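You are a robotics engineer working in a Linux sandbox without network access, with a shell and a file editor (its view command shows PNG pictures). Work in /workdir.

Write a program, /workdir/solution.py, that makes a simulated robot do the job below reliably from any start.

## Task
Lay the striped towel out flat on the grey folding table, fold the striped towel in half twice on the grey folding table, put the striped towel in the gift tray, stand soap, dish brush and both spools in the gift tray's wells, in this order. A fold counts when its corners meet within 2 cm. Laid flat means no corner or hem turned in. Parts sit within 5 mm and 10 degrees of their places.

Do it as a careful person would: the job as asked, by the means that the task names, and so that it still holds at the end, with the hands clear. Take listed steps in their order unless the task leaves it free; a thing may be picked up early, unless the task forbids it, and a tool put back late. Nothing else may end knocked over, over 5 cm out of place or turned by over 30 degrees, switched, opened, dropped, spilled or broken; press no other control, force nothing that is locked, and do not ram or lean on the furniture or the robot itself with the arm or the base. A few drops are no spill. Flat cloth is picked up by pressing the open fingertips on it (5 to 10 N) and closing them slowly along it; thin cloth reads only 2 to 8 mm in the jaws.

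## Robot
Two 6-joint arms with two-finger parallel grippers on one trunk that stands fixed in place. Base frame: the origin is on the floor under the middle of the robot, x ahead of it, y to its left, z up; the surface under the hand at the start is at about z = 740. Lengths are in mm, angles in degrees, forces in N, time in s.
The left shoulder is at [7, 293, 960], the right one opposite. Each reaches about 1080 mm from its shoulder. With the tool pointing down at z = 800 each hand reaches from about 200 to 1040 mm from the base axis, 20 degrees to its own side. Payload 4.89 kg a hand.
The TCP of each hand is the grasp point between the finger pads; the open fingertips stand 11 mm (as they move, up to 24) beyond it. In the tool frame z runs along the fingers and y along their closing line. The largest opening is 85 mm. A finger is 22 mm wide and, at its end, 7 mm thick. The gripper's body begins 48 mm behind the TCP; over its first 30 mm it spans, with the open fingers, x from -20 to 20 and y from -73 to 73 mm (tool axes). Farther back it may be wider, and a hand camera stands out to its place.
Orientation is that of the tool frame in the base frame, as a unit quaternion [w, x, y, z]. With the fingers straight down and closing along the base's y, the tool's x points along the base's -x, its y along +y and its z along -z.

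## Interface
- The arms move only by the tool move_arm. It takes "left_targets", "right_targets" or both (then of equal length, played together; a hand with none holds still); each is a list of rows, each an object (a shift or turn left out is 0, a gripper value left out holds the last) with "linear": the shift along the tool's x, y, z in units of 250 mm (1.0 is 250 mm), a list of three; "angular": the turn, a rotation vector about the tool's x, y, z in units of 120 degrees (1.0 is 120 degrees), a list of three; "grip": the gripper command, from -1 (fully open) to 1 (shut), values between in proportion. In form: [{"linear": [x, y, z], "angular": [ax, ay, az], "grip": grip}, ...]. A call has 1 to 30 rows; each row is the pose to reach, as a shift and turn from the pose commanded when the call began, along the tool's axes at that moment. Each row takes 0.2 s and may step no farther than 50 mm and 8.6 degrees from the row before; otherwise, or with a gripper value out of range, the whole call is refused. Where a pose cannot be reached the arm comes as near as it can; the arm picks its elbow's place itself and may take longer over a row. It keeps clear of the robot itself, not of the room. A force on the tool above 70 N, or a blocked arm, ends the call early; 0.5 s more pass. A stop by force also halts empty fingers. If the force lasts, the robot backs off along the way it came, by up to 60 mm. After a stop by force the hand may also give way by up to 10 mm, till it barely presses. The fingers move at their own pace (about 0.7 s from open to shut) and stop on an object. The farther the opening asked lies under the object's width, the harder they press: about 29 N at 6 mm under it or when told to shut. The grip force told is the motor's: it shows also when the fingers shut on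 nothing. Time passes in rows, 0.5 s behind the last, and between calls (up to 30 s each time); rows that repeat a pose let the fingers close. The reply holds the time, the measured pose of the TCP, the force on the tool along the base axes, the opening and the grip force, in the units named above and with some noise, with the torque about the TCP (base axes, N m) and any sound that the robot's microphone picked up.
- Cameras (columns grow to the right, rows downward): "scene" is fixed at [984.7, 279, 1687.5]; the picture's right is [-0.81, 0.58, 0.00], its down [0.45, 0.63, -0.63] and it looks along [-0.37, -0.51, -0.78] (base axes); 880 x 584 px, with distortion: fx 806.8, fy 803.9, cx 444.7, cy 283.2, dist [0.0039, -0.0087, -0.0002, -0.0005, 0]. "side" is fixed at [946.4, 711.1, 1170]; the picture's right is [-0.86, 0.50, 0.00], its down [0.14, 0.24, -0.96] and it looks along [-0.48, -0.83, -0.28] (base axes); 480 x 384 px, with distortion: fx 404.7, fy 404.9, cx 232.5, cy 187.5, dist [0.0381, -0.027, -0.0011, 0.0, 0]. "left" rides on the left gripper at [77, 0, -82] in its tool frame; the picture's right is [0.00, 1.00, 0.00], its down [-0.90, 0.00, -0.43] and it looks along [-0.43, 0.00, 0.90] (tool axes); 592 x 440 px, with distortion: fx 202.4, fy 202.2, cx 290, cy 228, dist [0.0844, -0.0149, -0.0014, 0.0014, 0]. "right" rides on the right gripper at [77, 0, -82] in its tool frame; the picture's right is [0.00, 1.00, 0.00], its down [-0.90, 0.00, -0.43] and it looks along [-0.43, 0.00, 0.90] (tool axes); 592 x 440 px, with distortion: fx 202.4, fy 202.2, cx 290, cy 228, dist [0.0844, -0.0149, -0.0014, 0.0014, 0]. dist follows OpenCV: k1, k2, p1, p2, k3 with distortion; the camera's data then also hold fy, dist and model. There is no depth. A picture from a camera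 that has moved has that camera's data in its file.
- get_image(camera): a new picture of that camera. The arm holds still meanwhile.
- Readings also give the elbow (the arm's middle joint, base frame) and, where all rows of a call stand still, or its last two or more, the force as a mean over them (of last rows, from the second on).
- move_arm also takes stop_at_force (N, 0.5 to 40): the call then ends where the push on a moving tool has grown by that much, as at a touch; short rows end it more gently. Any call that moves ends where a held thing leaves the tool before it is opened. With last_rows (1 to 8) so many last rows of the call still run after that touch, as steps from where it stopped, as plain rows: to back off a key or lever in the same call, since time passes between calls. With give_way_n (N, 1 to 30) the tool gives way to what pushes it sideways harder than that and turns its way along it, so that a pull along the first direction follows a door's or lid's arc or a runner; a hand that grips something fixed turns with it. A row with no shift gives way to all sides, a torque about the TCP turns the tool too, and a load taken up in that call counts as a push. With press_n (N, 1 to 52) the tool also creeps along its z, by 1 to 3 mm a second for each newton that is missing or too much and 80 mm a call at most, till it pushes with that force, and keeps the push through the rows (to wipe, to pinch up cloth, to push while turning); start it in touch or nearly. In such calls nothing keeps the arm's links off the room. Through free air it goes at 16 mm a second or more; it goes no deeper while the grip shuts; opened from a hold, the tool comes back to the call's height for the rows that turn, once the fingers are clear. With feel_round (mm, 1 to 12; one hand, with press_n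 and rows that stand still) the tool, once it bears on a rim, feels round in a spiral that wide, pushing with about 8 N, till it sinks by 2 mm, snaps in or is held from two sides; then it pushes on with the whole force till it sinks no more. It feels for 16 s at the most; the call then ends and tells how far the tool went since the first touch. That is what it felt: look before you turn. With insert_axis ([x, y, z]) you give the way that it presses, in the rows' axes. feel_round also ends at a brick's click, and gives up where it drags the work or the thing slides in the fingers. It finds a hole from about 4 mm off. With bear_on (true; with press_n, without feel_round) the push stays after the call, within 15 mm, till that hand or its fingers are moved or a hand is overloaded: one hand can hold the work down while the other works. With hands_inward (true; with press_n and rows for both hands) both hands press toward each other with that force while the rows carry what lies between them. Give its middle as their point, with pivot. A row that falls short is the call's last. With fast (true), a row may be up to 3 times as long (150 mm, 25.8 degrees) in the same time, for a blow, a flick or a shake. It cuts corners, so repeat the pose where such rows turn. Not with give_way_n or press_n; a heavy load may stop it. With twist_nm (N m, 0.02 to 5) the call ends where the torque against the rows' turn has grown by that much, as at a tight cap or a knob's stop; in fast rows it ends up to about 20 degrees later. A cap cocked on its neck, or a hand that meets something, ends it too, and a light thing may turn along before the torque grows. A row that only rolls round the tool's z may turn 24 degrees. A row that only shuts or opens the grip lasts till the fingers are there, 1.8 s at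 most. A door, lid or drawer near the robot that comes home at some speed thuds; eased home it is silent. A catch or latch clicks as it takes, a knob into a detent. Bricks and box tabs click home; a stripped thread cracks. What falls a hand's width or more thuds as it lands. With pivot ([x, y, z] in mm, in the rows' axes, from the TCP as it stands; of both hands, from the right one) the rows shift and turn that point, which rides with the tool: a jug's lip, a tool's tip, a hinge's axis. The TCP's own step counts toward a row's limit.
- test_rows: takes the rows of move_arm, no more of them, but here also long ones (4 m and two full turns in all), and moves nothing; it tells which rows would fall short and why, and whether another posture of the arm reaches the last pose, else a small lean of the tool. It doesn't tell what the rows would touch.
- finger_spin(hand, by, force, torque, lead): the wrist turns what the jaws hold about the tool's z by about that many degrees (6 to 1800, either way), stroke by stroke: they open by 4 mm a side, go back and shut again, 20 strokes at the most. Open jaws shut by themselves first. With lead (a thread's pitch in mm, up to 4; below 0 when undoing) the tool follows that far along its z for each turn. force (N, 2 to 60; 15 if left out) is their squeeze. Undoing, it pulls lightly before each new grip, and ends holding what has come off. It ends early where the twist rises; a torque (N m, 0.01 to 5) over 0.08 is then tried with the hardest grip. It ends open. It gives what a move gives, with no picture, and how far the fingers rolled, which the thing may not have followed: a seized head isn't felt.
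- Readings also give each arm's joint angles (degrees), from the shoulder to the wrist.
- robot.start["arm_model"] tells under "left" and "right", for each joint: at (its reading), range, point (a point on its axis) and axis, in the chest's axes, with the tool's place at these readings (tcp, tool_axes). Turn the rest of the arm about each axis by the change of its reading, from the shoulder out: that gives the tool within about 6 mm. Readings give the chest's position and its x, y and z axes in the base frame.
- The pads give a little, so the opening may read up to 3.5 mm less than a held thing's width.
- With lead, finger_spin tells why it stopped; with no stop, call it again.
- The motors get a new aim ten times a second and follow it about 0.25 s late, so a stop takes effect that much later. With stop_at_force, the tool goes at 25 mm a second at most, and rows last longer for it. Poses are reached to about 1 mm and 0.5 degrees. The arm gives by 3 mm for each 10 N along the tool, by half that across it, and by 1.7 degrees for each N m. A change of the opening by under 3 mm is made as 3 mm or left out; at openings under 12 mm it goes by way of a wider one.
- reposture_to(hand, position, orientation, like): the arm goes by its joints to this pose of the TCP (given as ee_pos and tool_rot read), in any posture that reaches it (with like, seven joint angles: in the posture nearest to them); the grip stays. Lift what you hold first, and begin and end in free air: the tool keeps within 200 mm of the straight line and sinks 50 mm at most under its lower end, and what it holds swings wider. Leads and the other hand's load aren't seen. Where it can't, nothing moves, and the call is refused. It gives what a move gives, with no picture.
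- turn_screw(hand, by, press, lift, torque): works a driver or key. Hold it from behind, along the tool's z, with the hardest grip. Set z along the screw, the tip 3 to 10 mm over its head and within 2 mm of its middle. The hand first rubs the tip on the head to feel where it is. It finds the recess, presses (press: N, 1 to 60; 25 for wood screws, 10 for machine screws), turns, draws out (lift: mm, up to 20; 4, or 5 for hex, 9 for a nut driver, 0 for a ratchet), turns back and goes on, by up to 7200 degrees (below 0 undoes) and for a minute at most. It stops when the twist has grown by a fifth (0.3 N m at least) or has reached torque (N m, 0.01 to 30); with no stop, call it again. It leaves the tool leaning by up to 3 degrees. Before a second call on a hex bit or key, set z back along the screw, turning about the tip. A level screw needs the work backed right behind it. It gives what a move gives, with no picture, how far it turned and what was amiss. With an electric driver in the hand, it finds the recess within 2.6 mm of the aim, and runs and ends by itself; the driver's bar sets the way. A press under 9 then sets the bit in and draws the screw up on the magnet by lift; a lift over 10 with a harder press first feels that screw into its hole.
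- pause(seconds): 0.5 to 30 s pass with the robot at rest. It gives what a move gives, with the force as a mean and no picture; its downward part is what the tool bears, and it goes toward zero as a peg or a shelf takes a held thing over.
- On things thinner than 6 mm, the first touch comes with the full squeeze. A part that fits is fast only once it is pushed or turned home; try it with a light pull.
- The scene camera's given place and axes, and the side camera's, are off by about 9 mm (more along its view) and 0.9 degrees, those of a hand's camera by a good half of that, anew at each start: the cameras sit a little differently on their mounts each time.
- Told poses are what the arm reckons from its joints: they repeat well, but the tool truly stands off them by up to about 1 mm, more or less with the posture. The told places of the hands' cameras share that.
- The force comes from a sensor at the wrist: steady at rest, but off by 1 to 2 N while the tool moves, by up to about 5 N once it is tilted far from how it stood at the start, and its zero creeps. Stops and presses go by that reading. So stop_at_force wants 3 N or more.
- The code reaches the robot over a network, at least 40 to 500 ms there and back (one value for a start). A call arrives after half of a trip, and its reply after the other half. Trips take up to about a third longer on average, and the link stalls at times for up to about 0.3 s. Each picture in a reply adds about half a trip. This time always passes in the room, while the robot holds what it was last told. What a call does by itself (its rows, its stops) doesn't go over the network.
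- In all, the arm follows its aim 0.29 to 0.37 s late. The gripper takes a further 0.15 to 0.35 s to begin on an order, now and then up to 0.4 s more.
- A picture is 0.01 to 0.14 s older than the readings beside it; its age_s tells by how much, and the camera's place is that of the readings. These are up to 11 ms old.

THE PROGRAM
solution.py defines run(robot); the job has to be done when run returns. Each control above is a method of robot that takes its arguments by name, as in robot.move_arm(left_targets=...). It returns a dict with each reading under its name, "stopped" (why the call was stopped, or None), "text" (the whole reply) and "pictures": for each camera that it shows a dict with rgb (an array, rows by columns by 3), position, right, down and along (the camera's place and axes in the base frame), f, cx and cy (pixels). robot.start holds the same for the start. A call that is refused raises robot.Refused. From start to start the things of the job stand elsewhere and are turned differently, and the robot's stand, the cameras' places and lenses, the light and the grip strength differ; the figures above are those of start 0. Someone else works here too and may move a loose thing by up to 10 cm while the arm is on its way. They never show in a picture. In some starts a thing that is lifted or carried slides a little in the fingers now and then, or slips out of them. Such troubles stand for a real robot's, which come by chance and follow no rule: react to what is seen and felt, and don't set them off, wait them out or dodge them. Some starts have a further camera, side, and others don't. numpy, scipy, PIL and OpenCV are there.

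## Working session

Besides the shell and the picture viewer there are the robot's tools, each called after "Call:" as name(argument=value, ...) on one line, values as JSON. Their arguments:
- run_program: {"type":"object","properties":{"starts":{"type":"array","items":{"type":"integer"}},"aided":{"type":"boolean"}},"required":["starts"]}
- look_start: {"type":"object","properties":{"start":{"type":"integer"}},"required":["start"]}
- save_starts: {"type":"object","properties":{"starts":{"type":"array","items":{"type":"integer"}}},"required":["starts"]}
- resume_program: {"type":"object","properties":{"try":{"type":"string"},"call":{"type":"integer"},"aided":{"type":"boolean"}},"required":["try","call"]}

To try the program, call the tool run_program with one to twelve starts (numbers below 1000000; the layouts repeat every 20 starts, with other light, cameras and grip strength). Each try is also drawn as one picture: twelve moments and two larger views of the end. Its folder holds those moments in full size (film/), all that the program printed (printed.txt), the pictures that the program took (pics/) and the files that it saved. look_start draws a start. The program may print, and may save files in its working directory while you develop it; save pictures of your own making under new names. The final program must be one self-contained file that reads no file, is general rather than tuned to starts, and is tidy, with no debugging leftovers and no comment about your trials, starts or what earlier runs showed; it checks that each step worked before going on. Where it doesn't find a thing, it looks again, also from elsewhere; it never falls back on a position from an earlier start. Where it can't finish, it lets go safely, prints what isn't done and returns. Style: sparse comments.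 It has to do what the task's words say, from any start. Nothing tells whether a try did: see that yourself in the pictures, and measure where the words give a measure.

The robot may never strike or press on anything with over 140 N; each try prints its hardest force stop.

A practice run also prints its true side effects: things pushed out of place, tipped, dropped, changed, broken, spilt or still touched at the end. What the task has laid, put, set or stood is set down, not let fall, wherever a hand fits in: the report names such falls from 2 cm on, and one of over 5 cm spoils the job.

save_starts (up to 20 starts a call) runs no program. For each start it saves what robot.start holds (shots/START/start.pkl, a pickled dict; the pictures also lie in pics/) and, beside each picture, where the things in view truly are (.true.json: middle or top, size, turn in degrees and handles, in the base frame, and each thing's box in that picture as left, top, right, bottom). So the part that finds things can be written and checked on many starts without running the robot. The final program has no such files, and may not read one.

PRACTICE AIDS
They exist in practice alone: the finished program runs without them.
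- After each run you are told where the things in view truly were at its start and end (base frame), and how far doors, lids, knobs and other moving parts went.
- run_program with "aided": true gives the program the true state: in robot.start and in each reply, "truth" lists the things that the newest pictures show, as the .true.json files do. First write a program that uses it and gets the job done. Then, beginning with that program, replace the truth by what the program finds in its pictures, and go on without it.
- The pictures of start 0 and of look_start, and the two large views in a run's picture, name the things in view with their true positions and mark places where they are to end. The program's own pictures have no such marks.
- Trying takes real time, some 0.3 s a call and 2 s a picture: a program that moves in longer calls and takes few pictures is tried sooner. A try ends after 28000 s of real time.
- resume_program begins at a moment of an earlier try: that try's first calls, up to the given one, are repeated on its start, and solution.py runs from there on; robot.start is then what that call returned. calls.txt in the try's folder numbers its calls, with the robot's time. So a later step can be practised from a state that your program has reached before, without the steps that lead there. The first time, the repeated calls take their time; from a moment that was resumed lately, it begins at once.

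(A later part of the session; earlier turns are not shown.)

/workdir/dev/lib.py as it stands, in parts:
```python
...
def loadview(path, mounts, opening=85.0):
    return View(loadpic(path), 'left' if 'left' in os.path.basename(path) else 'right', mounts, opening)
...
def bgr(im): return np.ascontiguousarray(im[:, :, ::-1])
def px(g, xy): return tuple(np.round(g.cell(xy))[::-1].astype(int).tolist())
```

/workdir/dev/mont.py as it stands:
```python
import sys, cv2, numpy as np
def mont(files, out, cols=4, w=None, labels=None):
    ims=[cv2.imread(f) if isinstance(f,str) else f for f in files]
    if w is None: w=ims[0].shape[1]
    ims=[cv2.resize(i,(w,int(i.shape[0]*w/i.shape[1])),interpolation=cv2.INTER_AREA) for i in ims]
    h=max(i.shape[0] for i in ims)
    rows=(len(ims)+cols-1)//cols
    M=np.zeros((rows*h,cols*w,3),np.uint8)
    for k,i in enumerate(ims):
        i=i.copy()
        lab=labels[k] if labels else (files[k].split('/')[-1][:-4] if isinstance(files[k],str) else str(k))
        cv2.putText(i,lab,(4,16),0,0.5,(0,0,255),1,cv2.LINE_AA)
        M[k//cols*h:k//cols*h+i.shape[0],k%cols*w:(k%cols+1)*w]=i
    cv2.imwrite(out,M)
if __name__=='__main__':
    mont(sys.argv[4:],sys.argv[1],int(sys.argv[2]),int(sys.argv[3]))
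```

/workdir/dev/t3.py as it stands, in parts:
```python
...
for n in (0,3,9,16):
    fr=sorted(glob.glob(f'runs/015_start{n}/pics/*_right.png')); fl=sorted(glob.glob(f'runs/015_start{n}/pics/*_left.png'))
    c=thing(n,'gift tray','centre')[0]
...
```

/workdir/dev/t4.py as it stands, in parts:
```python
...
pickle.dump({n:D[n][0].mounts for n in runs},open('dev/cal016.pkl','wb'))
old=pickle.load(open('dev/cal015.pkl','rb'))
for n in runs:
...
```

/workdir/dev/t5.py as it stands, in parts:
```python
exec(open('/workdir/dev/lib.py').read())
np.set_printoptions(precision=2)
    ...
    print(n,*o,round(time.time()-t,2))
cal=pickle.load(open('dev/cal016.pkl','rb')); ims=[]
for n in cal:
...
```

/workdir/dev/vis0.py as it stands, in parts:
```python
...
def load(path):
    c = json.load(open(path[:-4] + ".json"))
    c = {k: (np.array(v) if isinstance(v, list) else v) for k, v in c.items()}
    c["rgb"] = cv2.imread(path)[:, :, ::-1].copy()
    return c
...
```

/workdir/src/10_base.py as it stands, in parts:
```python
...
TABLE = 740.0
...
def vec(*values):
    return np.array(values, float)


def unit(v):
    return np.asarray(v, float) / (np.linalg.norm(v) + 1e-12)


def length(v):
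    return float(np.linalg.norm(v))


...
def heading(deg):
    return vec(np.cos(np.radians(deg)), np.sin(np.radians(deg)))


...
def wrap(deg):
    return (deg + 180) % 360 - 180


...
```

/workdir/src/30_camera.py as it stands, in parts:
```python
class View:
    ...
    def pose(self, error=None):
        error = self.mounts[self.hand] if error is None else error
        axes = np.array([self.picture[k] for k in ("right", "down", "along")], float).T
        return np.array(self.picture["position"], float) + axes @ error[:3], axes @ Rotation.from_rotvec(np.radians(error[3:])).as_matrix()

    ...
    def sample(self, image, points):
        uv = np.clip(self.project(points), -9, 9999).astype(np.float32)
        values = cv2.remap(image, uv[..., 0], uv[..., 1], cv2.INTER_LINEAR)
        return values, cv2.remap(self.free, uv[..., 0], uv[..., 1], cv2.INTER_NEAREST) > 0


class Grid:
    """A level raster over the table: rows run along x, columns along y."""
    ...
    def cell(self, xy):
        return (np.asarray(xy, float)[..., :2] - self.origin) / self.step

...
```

View /workdir/view/a.png

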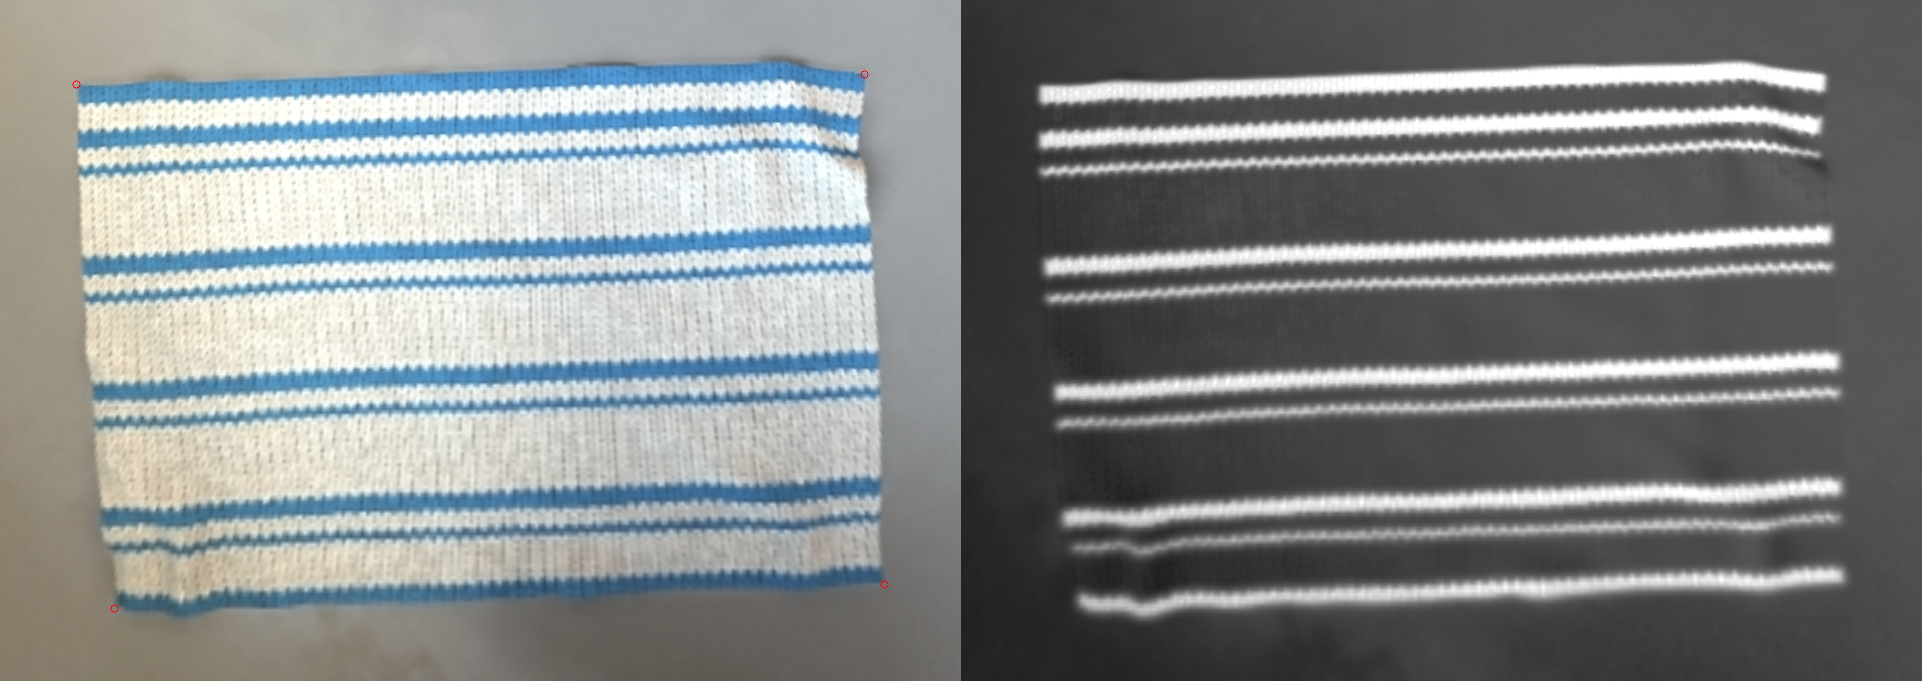

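```bash
cd /workdir && cat > src/50_towel.py <<'EOF'
LONG, WIDE = 392.0, 263.0
BANDS = [(0, 9)] + [(a + 63.4 * k, b + 63.4 * k) for k in range(4) for a, b in ((23, 32), (40.5, 44.5))] + [(254.5, 263)]


def stripes(v):
    """How blue the towel is at v mm from the hem that has the wide stripe next to it."""
    return sum(np.clip(0.5 + np.minimum(v - a, b - v) / 3, 0, 1) for a, b in BANDS)


def disc(radius):
    return cv2.getStructuringElement(cv2.MORPH_ELLIPSE, (2 * int(radius) + 1,) * 2)


class Corner:
    """A corner of the towel: `along` runs down its hem, `inward` across the stripes; `hem` tells the two hems apart."""

    def __init__(self, xy, along, inward, hem=None, score=0.0):
        self.xy, self.along, self.inward, self.hem, self.score = xy, along, inward, hem, score

    def at(self, u, v):
        return self.xy + np.multiply.outer(u, self.along) + np.multiply.outer(v, self.inward)


class Cloth:
    """The towel as the views show it from above."""

    def __init__(self, views, centre, half, tray, step=1.5):
        self.grid = grid = Grid(centre, half, step)
        points = grid.points(TABLE + 2)
        colour, knit, best = np.zeros((*grid.shape, 3), np.float32), np.zeros(grid.shape, np.float32), np.zeros(grid.shape)
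        for view in views:
            values, seen = view.sample(view.log, points)
            values -= np.median(values[seen], axis=0) if seen.any() else 0
            grey = values[..., :2].mean(2)
            fine = np.abs(cv2.GaussianBlur(grey, (0, 0), 0.9 / step) - cv2.GaussianBlur(grey, (0, 0), 2.2 / step))
            fine = cv2.GaussianBlur(fine, (0, 0), 3 / step)
            nearness = seen / np.linalg.norm(points - view.pose()[0], axis=2)
            better = nearness > best
            colour[better], best[better] = values[better], nearness[better]
            knit[better] = (fine / (np.percentile(fine[seen], 25) + 1e-3))[better] if seen.any() else 0
        self.seen = best > 0
        self.colour, self.knit = colour, knit
        tint = cv2.GaussianBlur(colour[..., 2] - colour[..., 0], (0, 0), 0.8 / step)
        ground = cv2.blur(cv2.morphologyEx(tint, cv2.MORPH_OPEN, disc(12 / step)), (9, 9))
        ground = np.clip(ground, -0.1, 0.2)
        blue = (tint - ground) * (colour[..., 2] > -1.3)
        level = np.clip(0.8 * cv2.dilate(blue, disc(15 / step)), 0.3, 0.9)
        self.blue = np.clip((blue - 0.06) / (level - 0.06), 0, 1) * self.seen
        lines = cv2.morphologyEx(np.uint8(self.blue > 0.55), cv2.MORPH_OPEN, np.ones((2, 2)))
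        labels, count = ndimage.label(cv2.dilate(lines, disc(26 / step)))
        weight = ndimage.sum(lines * (cv2.dilate(grey * 0 + colour[..., 0], disc(6 / step)) - colour[..., 0] > 0.4), labels, range(1, count + 1))
        near = labels == 1 + np.argmax(weight) if count else labels > 0
        self.blue *= near
        self.lines = lines * near
        white = (knit > 3) & (colour[..., 0] - colour[..., 2] < 0.25) & self.seen
        white = cv2.erode(np.uint8(white), disc(4 / step))
        body = cv2.morphologyEx(self.lines, cv2.MORPH_CLOSE, disc(9 / step)) | (white & cv2.morphologyEx(self.lines, cv2.MORPH_CLOSE, disc(45 / step)))
        self.mask = ndimage.binary_fill_holes(cv2.morphologyEx(body, cv2.MORPH_CLOSE, disc(9 / step)))

    def value(self, image, xy):
        return ndimage.map_coordinates(np.float32(image), np.moveaxis(self.grid.cell(xy), -1, 0), order=1)

    def corners(self):
        """Corners that lie open, best first, found by the pattern of stripe ends."""
        def pattern(u, v, hem):
            return np.clip(0.5 + u / 3, 0, 1) * stripes(WIDE - v if hem else v)

        def likeness(x, hem, flip):
            corner = Corner(x[:2], x[4] * heading(x[2]), x[5] * flip * heading(x[2] + 90 + x[3]), hem)
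            return corner, self.value(smooth, corner.at(u, v)).ravel()

        if not self.lines.any():
            return []
        rows, columns = (slice(max(i.min() - 12, 0), i.max() + 12, 2) for i in np.nonzero(self.lines))
        smooth = cv2.GaussianBlur(np.float32(self.blue), (0, 0), 1 / self.grid.step)
        coarse = cv2.GaussianBlur(smooth, (0, 0), 1.5 / self.grid.step)[rows, columns]
        cells = np.moveaxis(np.indices((49, 49)) - 24, 0, -1) * 2 * self.grid.step
        seeds = []
        for flip, angle in product((1, -1), range(0, 360, 10)):
            u, v = cells @ heading(angle), cells @ heading(angle + 90) * flip
            inside = np.float32((u > -14) & (u < 34) & (v > -14) & (v < 54))
            total, square = (cv2.filter2D(m, -1, inside, borderType=cv2.BORDER_CONSTANT) for m in (coarse, coarse ** 2))
            spread = np.sqrt(np.maximum(square - total ** 2 / inside.sum(), 0) + 3)
            for hem in (0, 1):
                kernel = pattern(u, v, hem) * inside
                kernel = np.float32(unit(kernel - kernel.sum() / inside.sum() * inside))
                score = cv2.filter2D(coarse, -1, kernel, borderType=cv2.BORDER_CONSTANT) / spread
                for i, j in np.argwhere((score == cv2.dilate(score, np.ones((9, 9)))) & (score > 0.5)):
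                    seeds.append((score[i, j], self.grid.xy((rows.start + 2 * i, columns.start + 2 * j)), angle, hem, flip))
        u, v = np.meshgrid(np.arange(-14, 34, 2.0), np.arange(-14, 54, 1.5))
        found, tried = [], []
        for _, xy, angle, hem, flip in sorted(seeds, key=lambda s: -s[0]):
            if len(tried) < 40 and not any(length(xy - t[0]) < 14 and abs(wrap(angle - t[1])) < 25 and t[2:] == (hem, flip) for t in tried):
                tried.append((xy, angle, hem, flip))
                wanted = pattern(u, v, hem).ravel()
                x = least_squares(lambda x: np.r_[likeness(np.r_[x[:4], 1, x[4]], hem, flip)[1] - wanted, x[3] / 15, (x[4] - 1) * 12],
                                  vec(*xy, angle, 0, 1), x_scale=(1, 1, 2, 2, 0.02), diff_step=None, max_nfev=12).x
                corner, seen = likeness(np.r_[x[:4], 1, x[4]], hem, flip)
                beyond = self.value(self.mask, corner.at(u, v)[(u < -7) | (v < -7)]).mean()
                corner.score = unit(seen - seen.mean()) @ unit(wanted - wanted.mean()) - abs(x[3]) / 300
                corner.beyond, corner.skew, corner.scale = beyond, x[3], x[4]
                corner.inward = unit(corner.inward)
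                found.append(corner)
        found.sort(key=lambda c: -c.score)
        return [c for i, c in enumerate(found) if all(length(c.xy - d.xy) > 25 for d in found[:i])]


EOF
cat >> dev/lib.py <<'EOF'
def drawcloth(v,c,C=None,corners=None,minscore=0.6):
    g=c.grid; vs=v if isinstance(v,list) else [v]
    im=np.zeros((*g.shape,3),np.uint8); best=np.zeros(g.shape); P=g.points(742)
    for v in vs:
        t,s=v.sample(v.rgb,P); near=s/np.linalg.norm(P-v.pose()[0],axis=2); im[near>best]=t[near>best]; best=np.maximum(best,near)
    im=bgr(im)
    cs,_=cv2.findContours(np.uint8(c.mask),cv2.RETR_LIST,cv2.CHAIN_APPROX_NONE); cv2.drawContours(im,cs,-1,(0,255,0),1)
    if C is not None:
        for k,p in enumerate(C): cv2.circle(im,px(g,p),4,(0,0,255),1); cv2.putText(im,str(k),tuple(np.add(px(g,p),(5,-3)).tolist()),0,0.35,(0,0,255))
    for k in corners or []:
        if k.score>minscore:
            col=(255,0,255) if k.hem else (0,140,255)
            cv2.line(im,px(g,k.xy),px(g,k.at(34,0)),col,2); cv2.line(im,px(g,k.xy),px(g,k.at(0,54)),col,1)
            cv2.putText(im,'%.0f'%(k.score*100),px(g,k.at(-22,-22)),0,0.45,(0,0,0),1,cv2.LINE_AA)
    return im
EOF
cat > dev/t6.py <<'EOF'
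exec(open('/workdir/dev/lib.py').read())
cal=pickle.load(open('dev/cal015.pkl','rb')); cal.update(pickle.load(open('dev/cal016.pkl','rb')))
ims=[]
for n in (0,1,3,4,5,6,8,9,13,16,17,19):
    fr=sorted(glob.glob(f'runs/015_start{n}/pics/*_right.png'))
    T=[eval(l[l.index('[['):l.index(']]')+2]) for l in open(f'runs/015_start{n}/printed.txt') if l.startswith('TOWEL')]
    for f,C in ((fr[1],T[0]),(fr[-2],T[-1])):
        v=loadview(f,cal[n]); t=time.time()
        c=Cloth([v],np.mean(C,0) if C is T[0] else (560,110),vec(150,130) if C is T[0] else vec(150,260),None); t1=time.time(); ks=c.corners()
        ims.append(drawcloth(v,c,C,ks))
    print(n,round(t1-t,2),round(time.time()-t1,2))
    ims[-2:]=[np.hstack(ims[-2:])]
mont(ims,'view/a.png',3,600)
EOF
python3 dev/t6.py
```

```text
0 0.03 0.56
1 0.03 0.59
3 0.03 0.54
4 0.03 0.52
5 0.03 0.48
6 0.03 0.52
8 0.03 0.55
9 0.03 0.44
13 0.03 0.57
16 0.03 0.55
17 0.03 0.54
19 0.03 0.59
```

View /workdir/view/a.png

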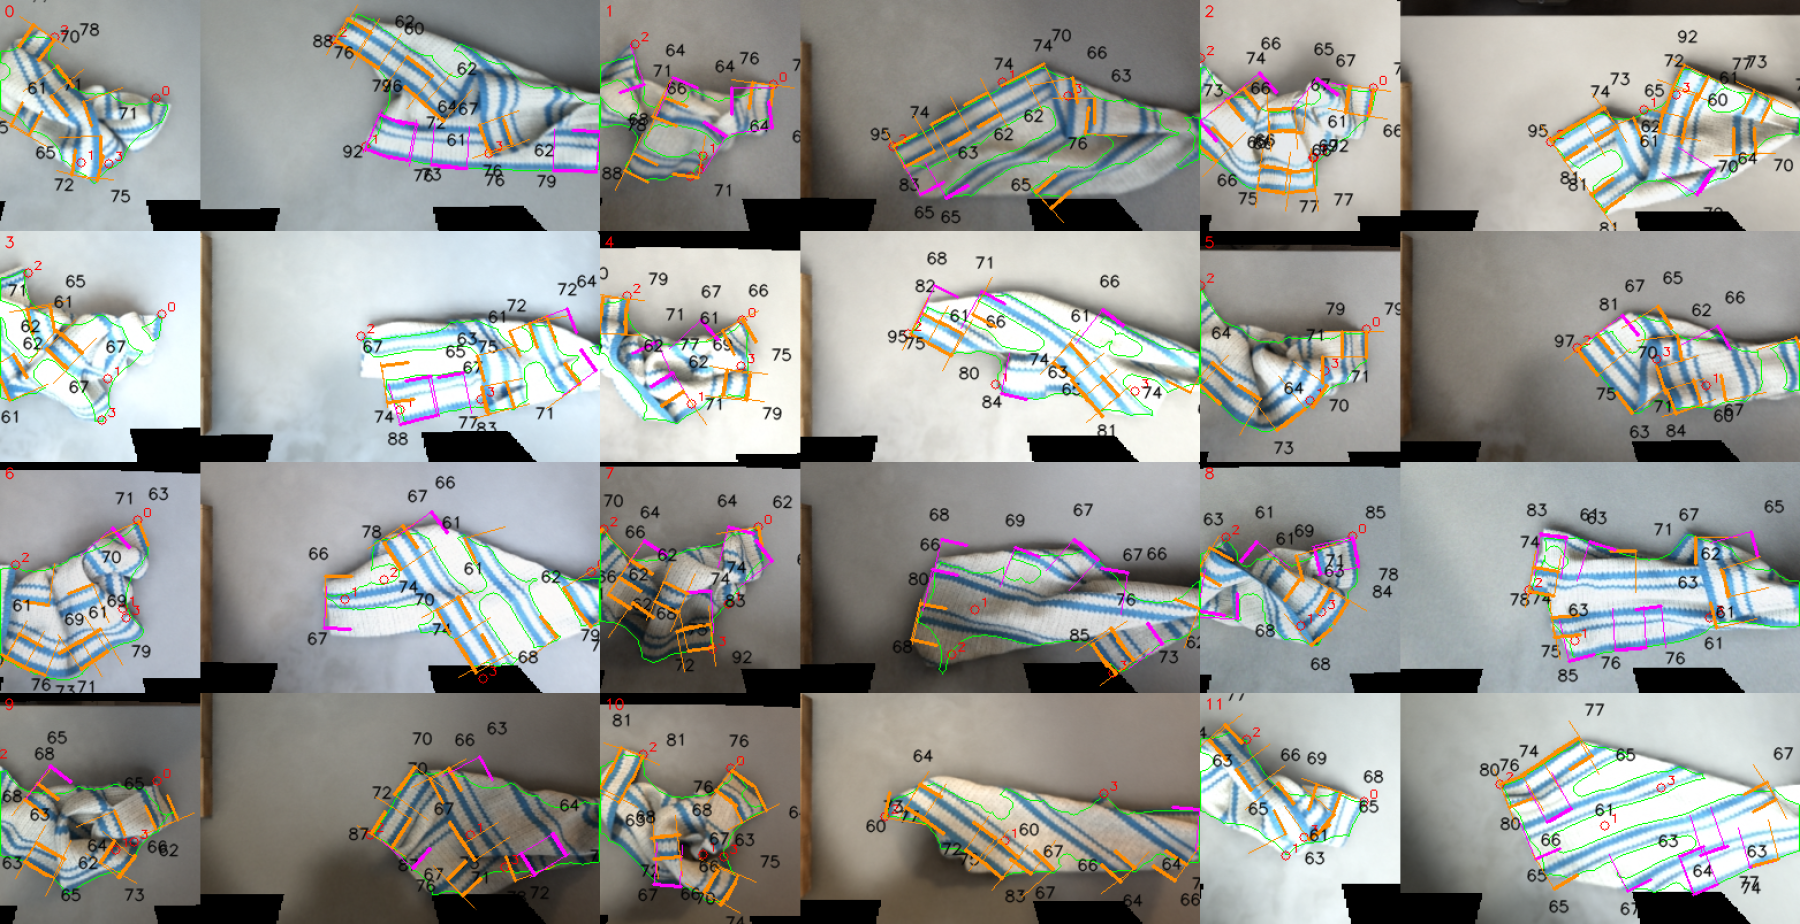

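```bash
cd /workdir && cat > dev/t7.py <<'EOF'
exec(open('/workdir/dev/lib.py').read())
cal=pickle.load(open('dev/cal015.pkl','rb')); cal.update(pickle.load(open('dev/cal016.pkl','rb')))
ims=[]
for n in (1,4,5,8,9,17):
    fr=sorted(glob.glob(f'runs/015_start{n}/pics/*_right.png'))
    v=loadview(fr[-2],cal[n]); c=Cloth([v],(560,130),vec(140,230),None)
    G=lambda a:cv2.cvtColor(np.uint8(np.clip(a,0,255)),8)
    v2=loadview(fr[-1],cal[n]); c2=Cloth([v2],(560,130),vec(140,230),None)
    ims+=[drawcloth(v,c),G(c.knit*30),G((c.colour[...,0]-c.colour[...,2])*500+128),G(c2.knit*30)]
mont(ims,'view/a.png',4,400)
EOF
python3 dev/t7.py
```

```text
(no output)
```

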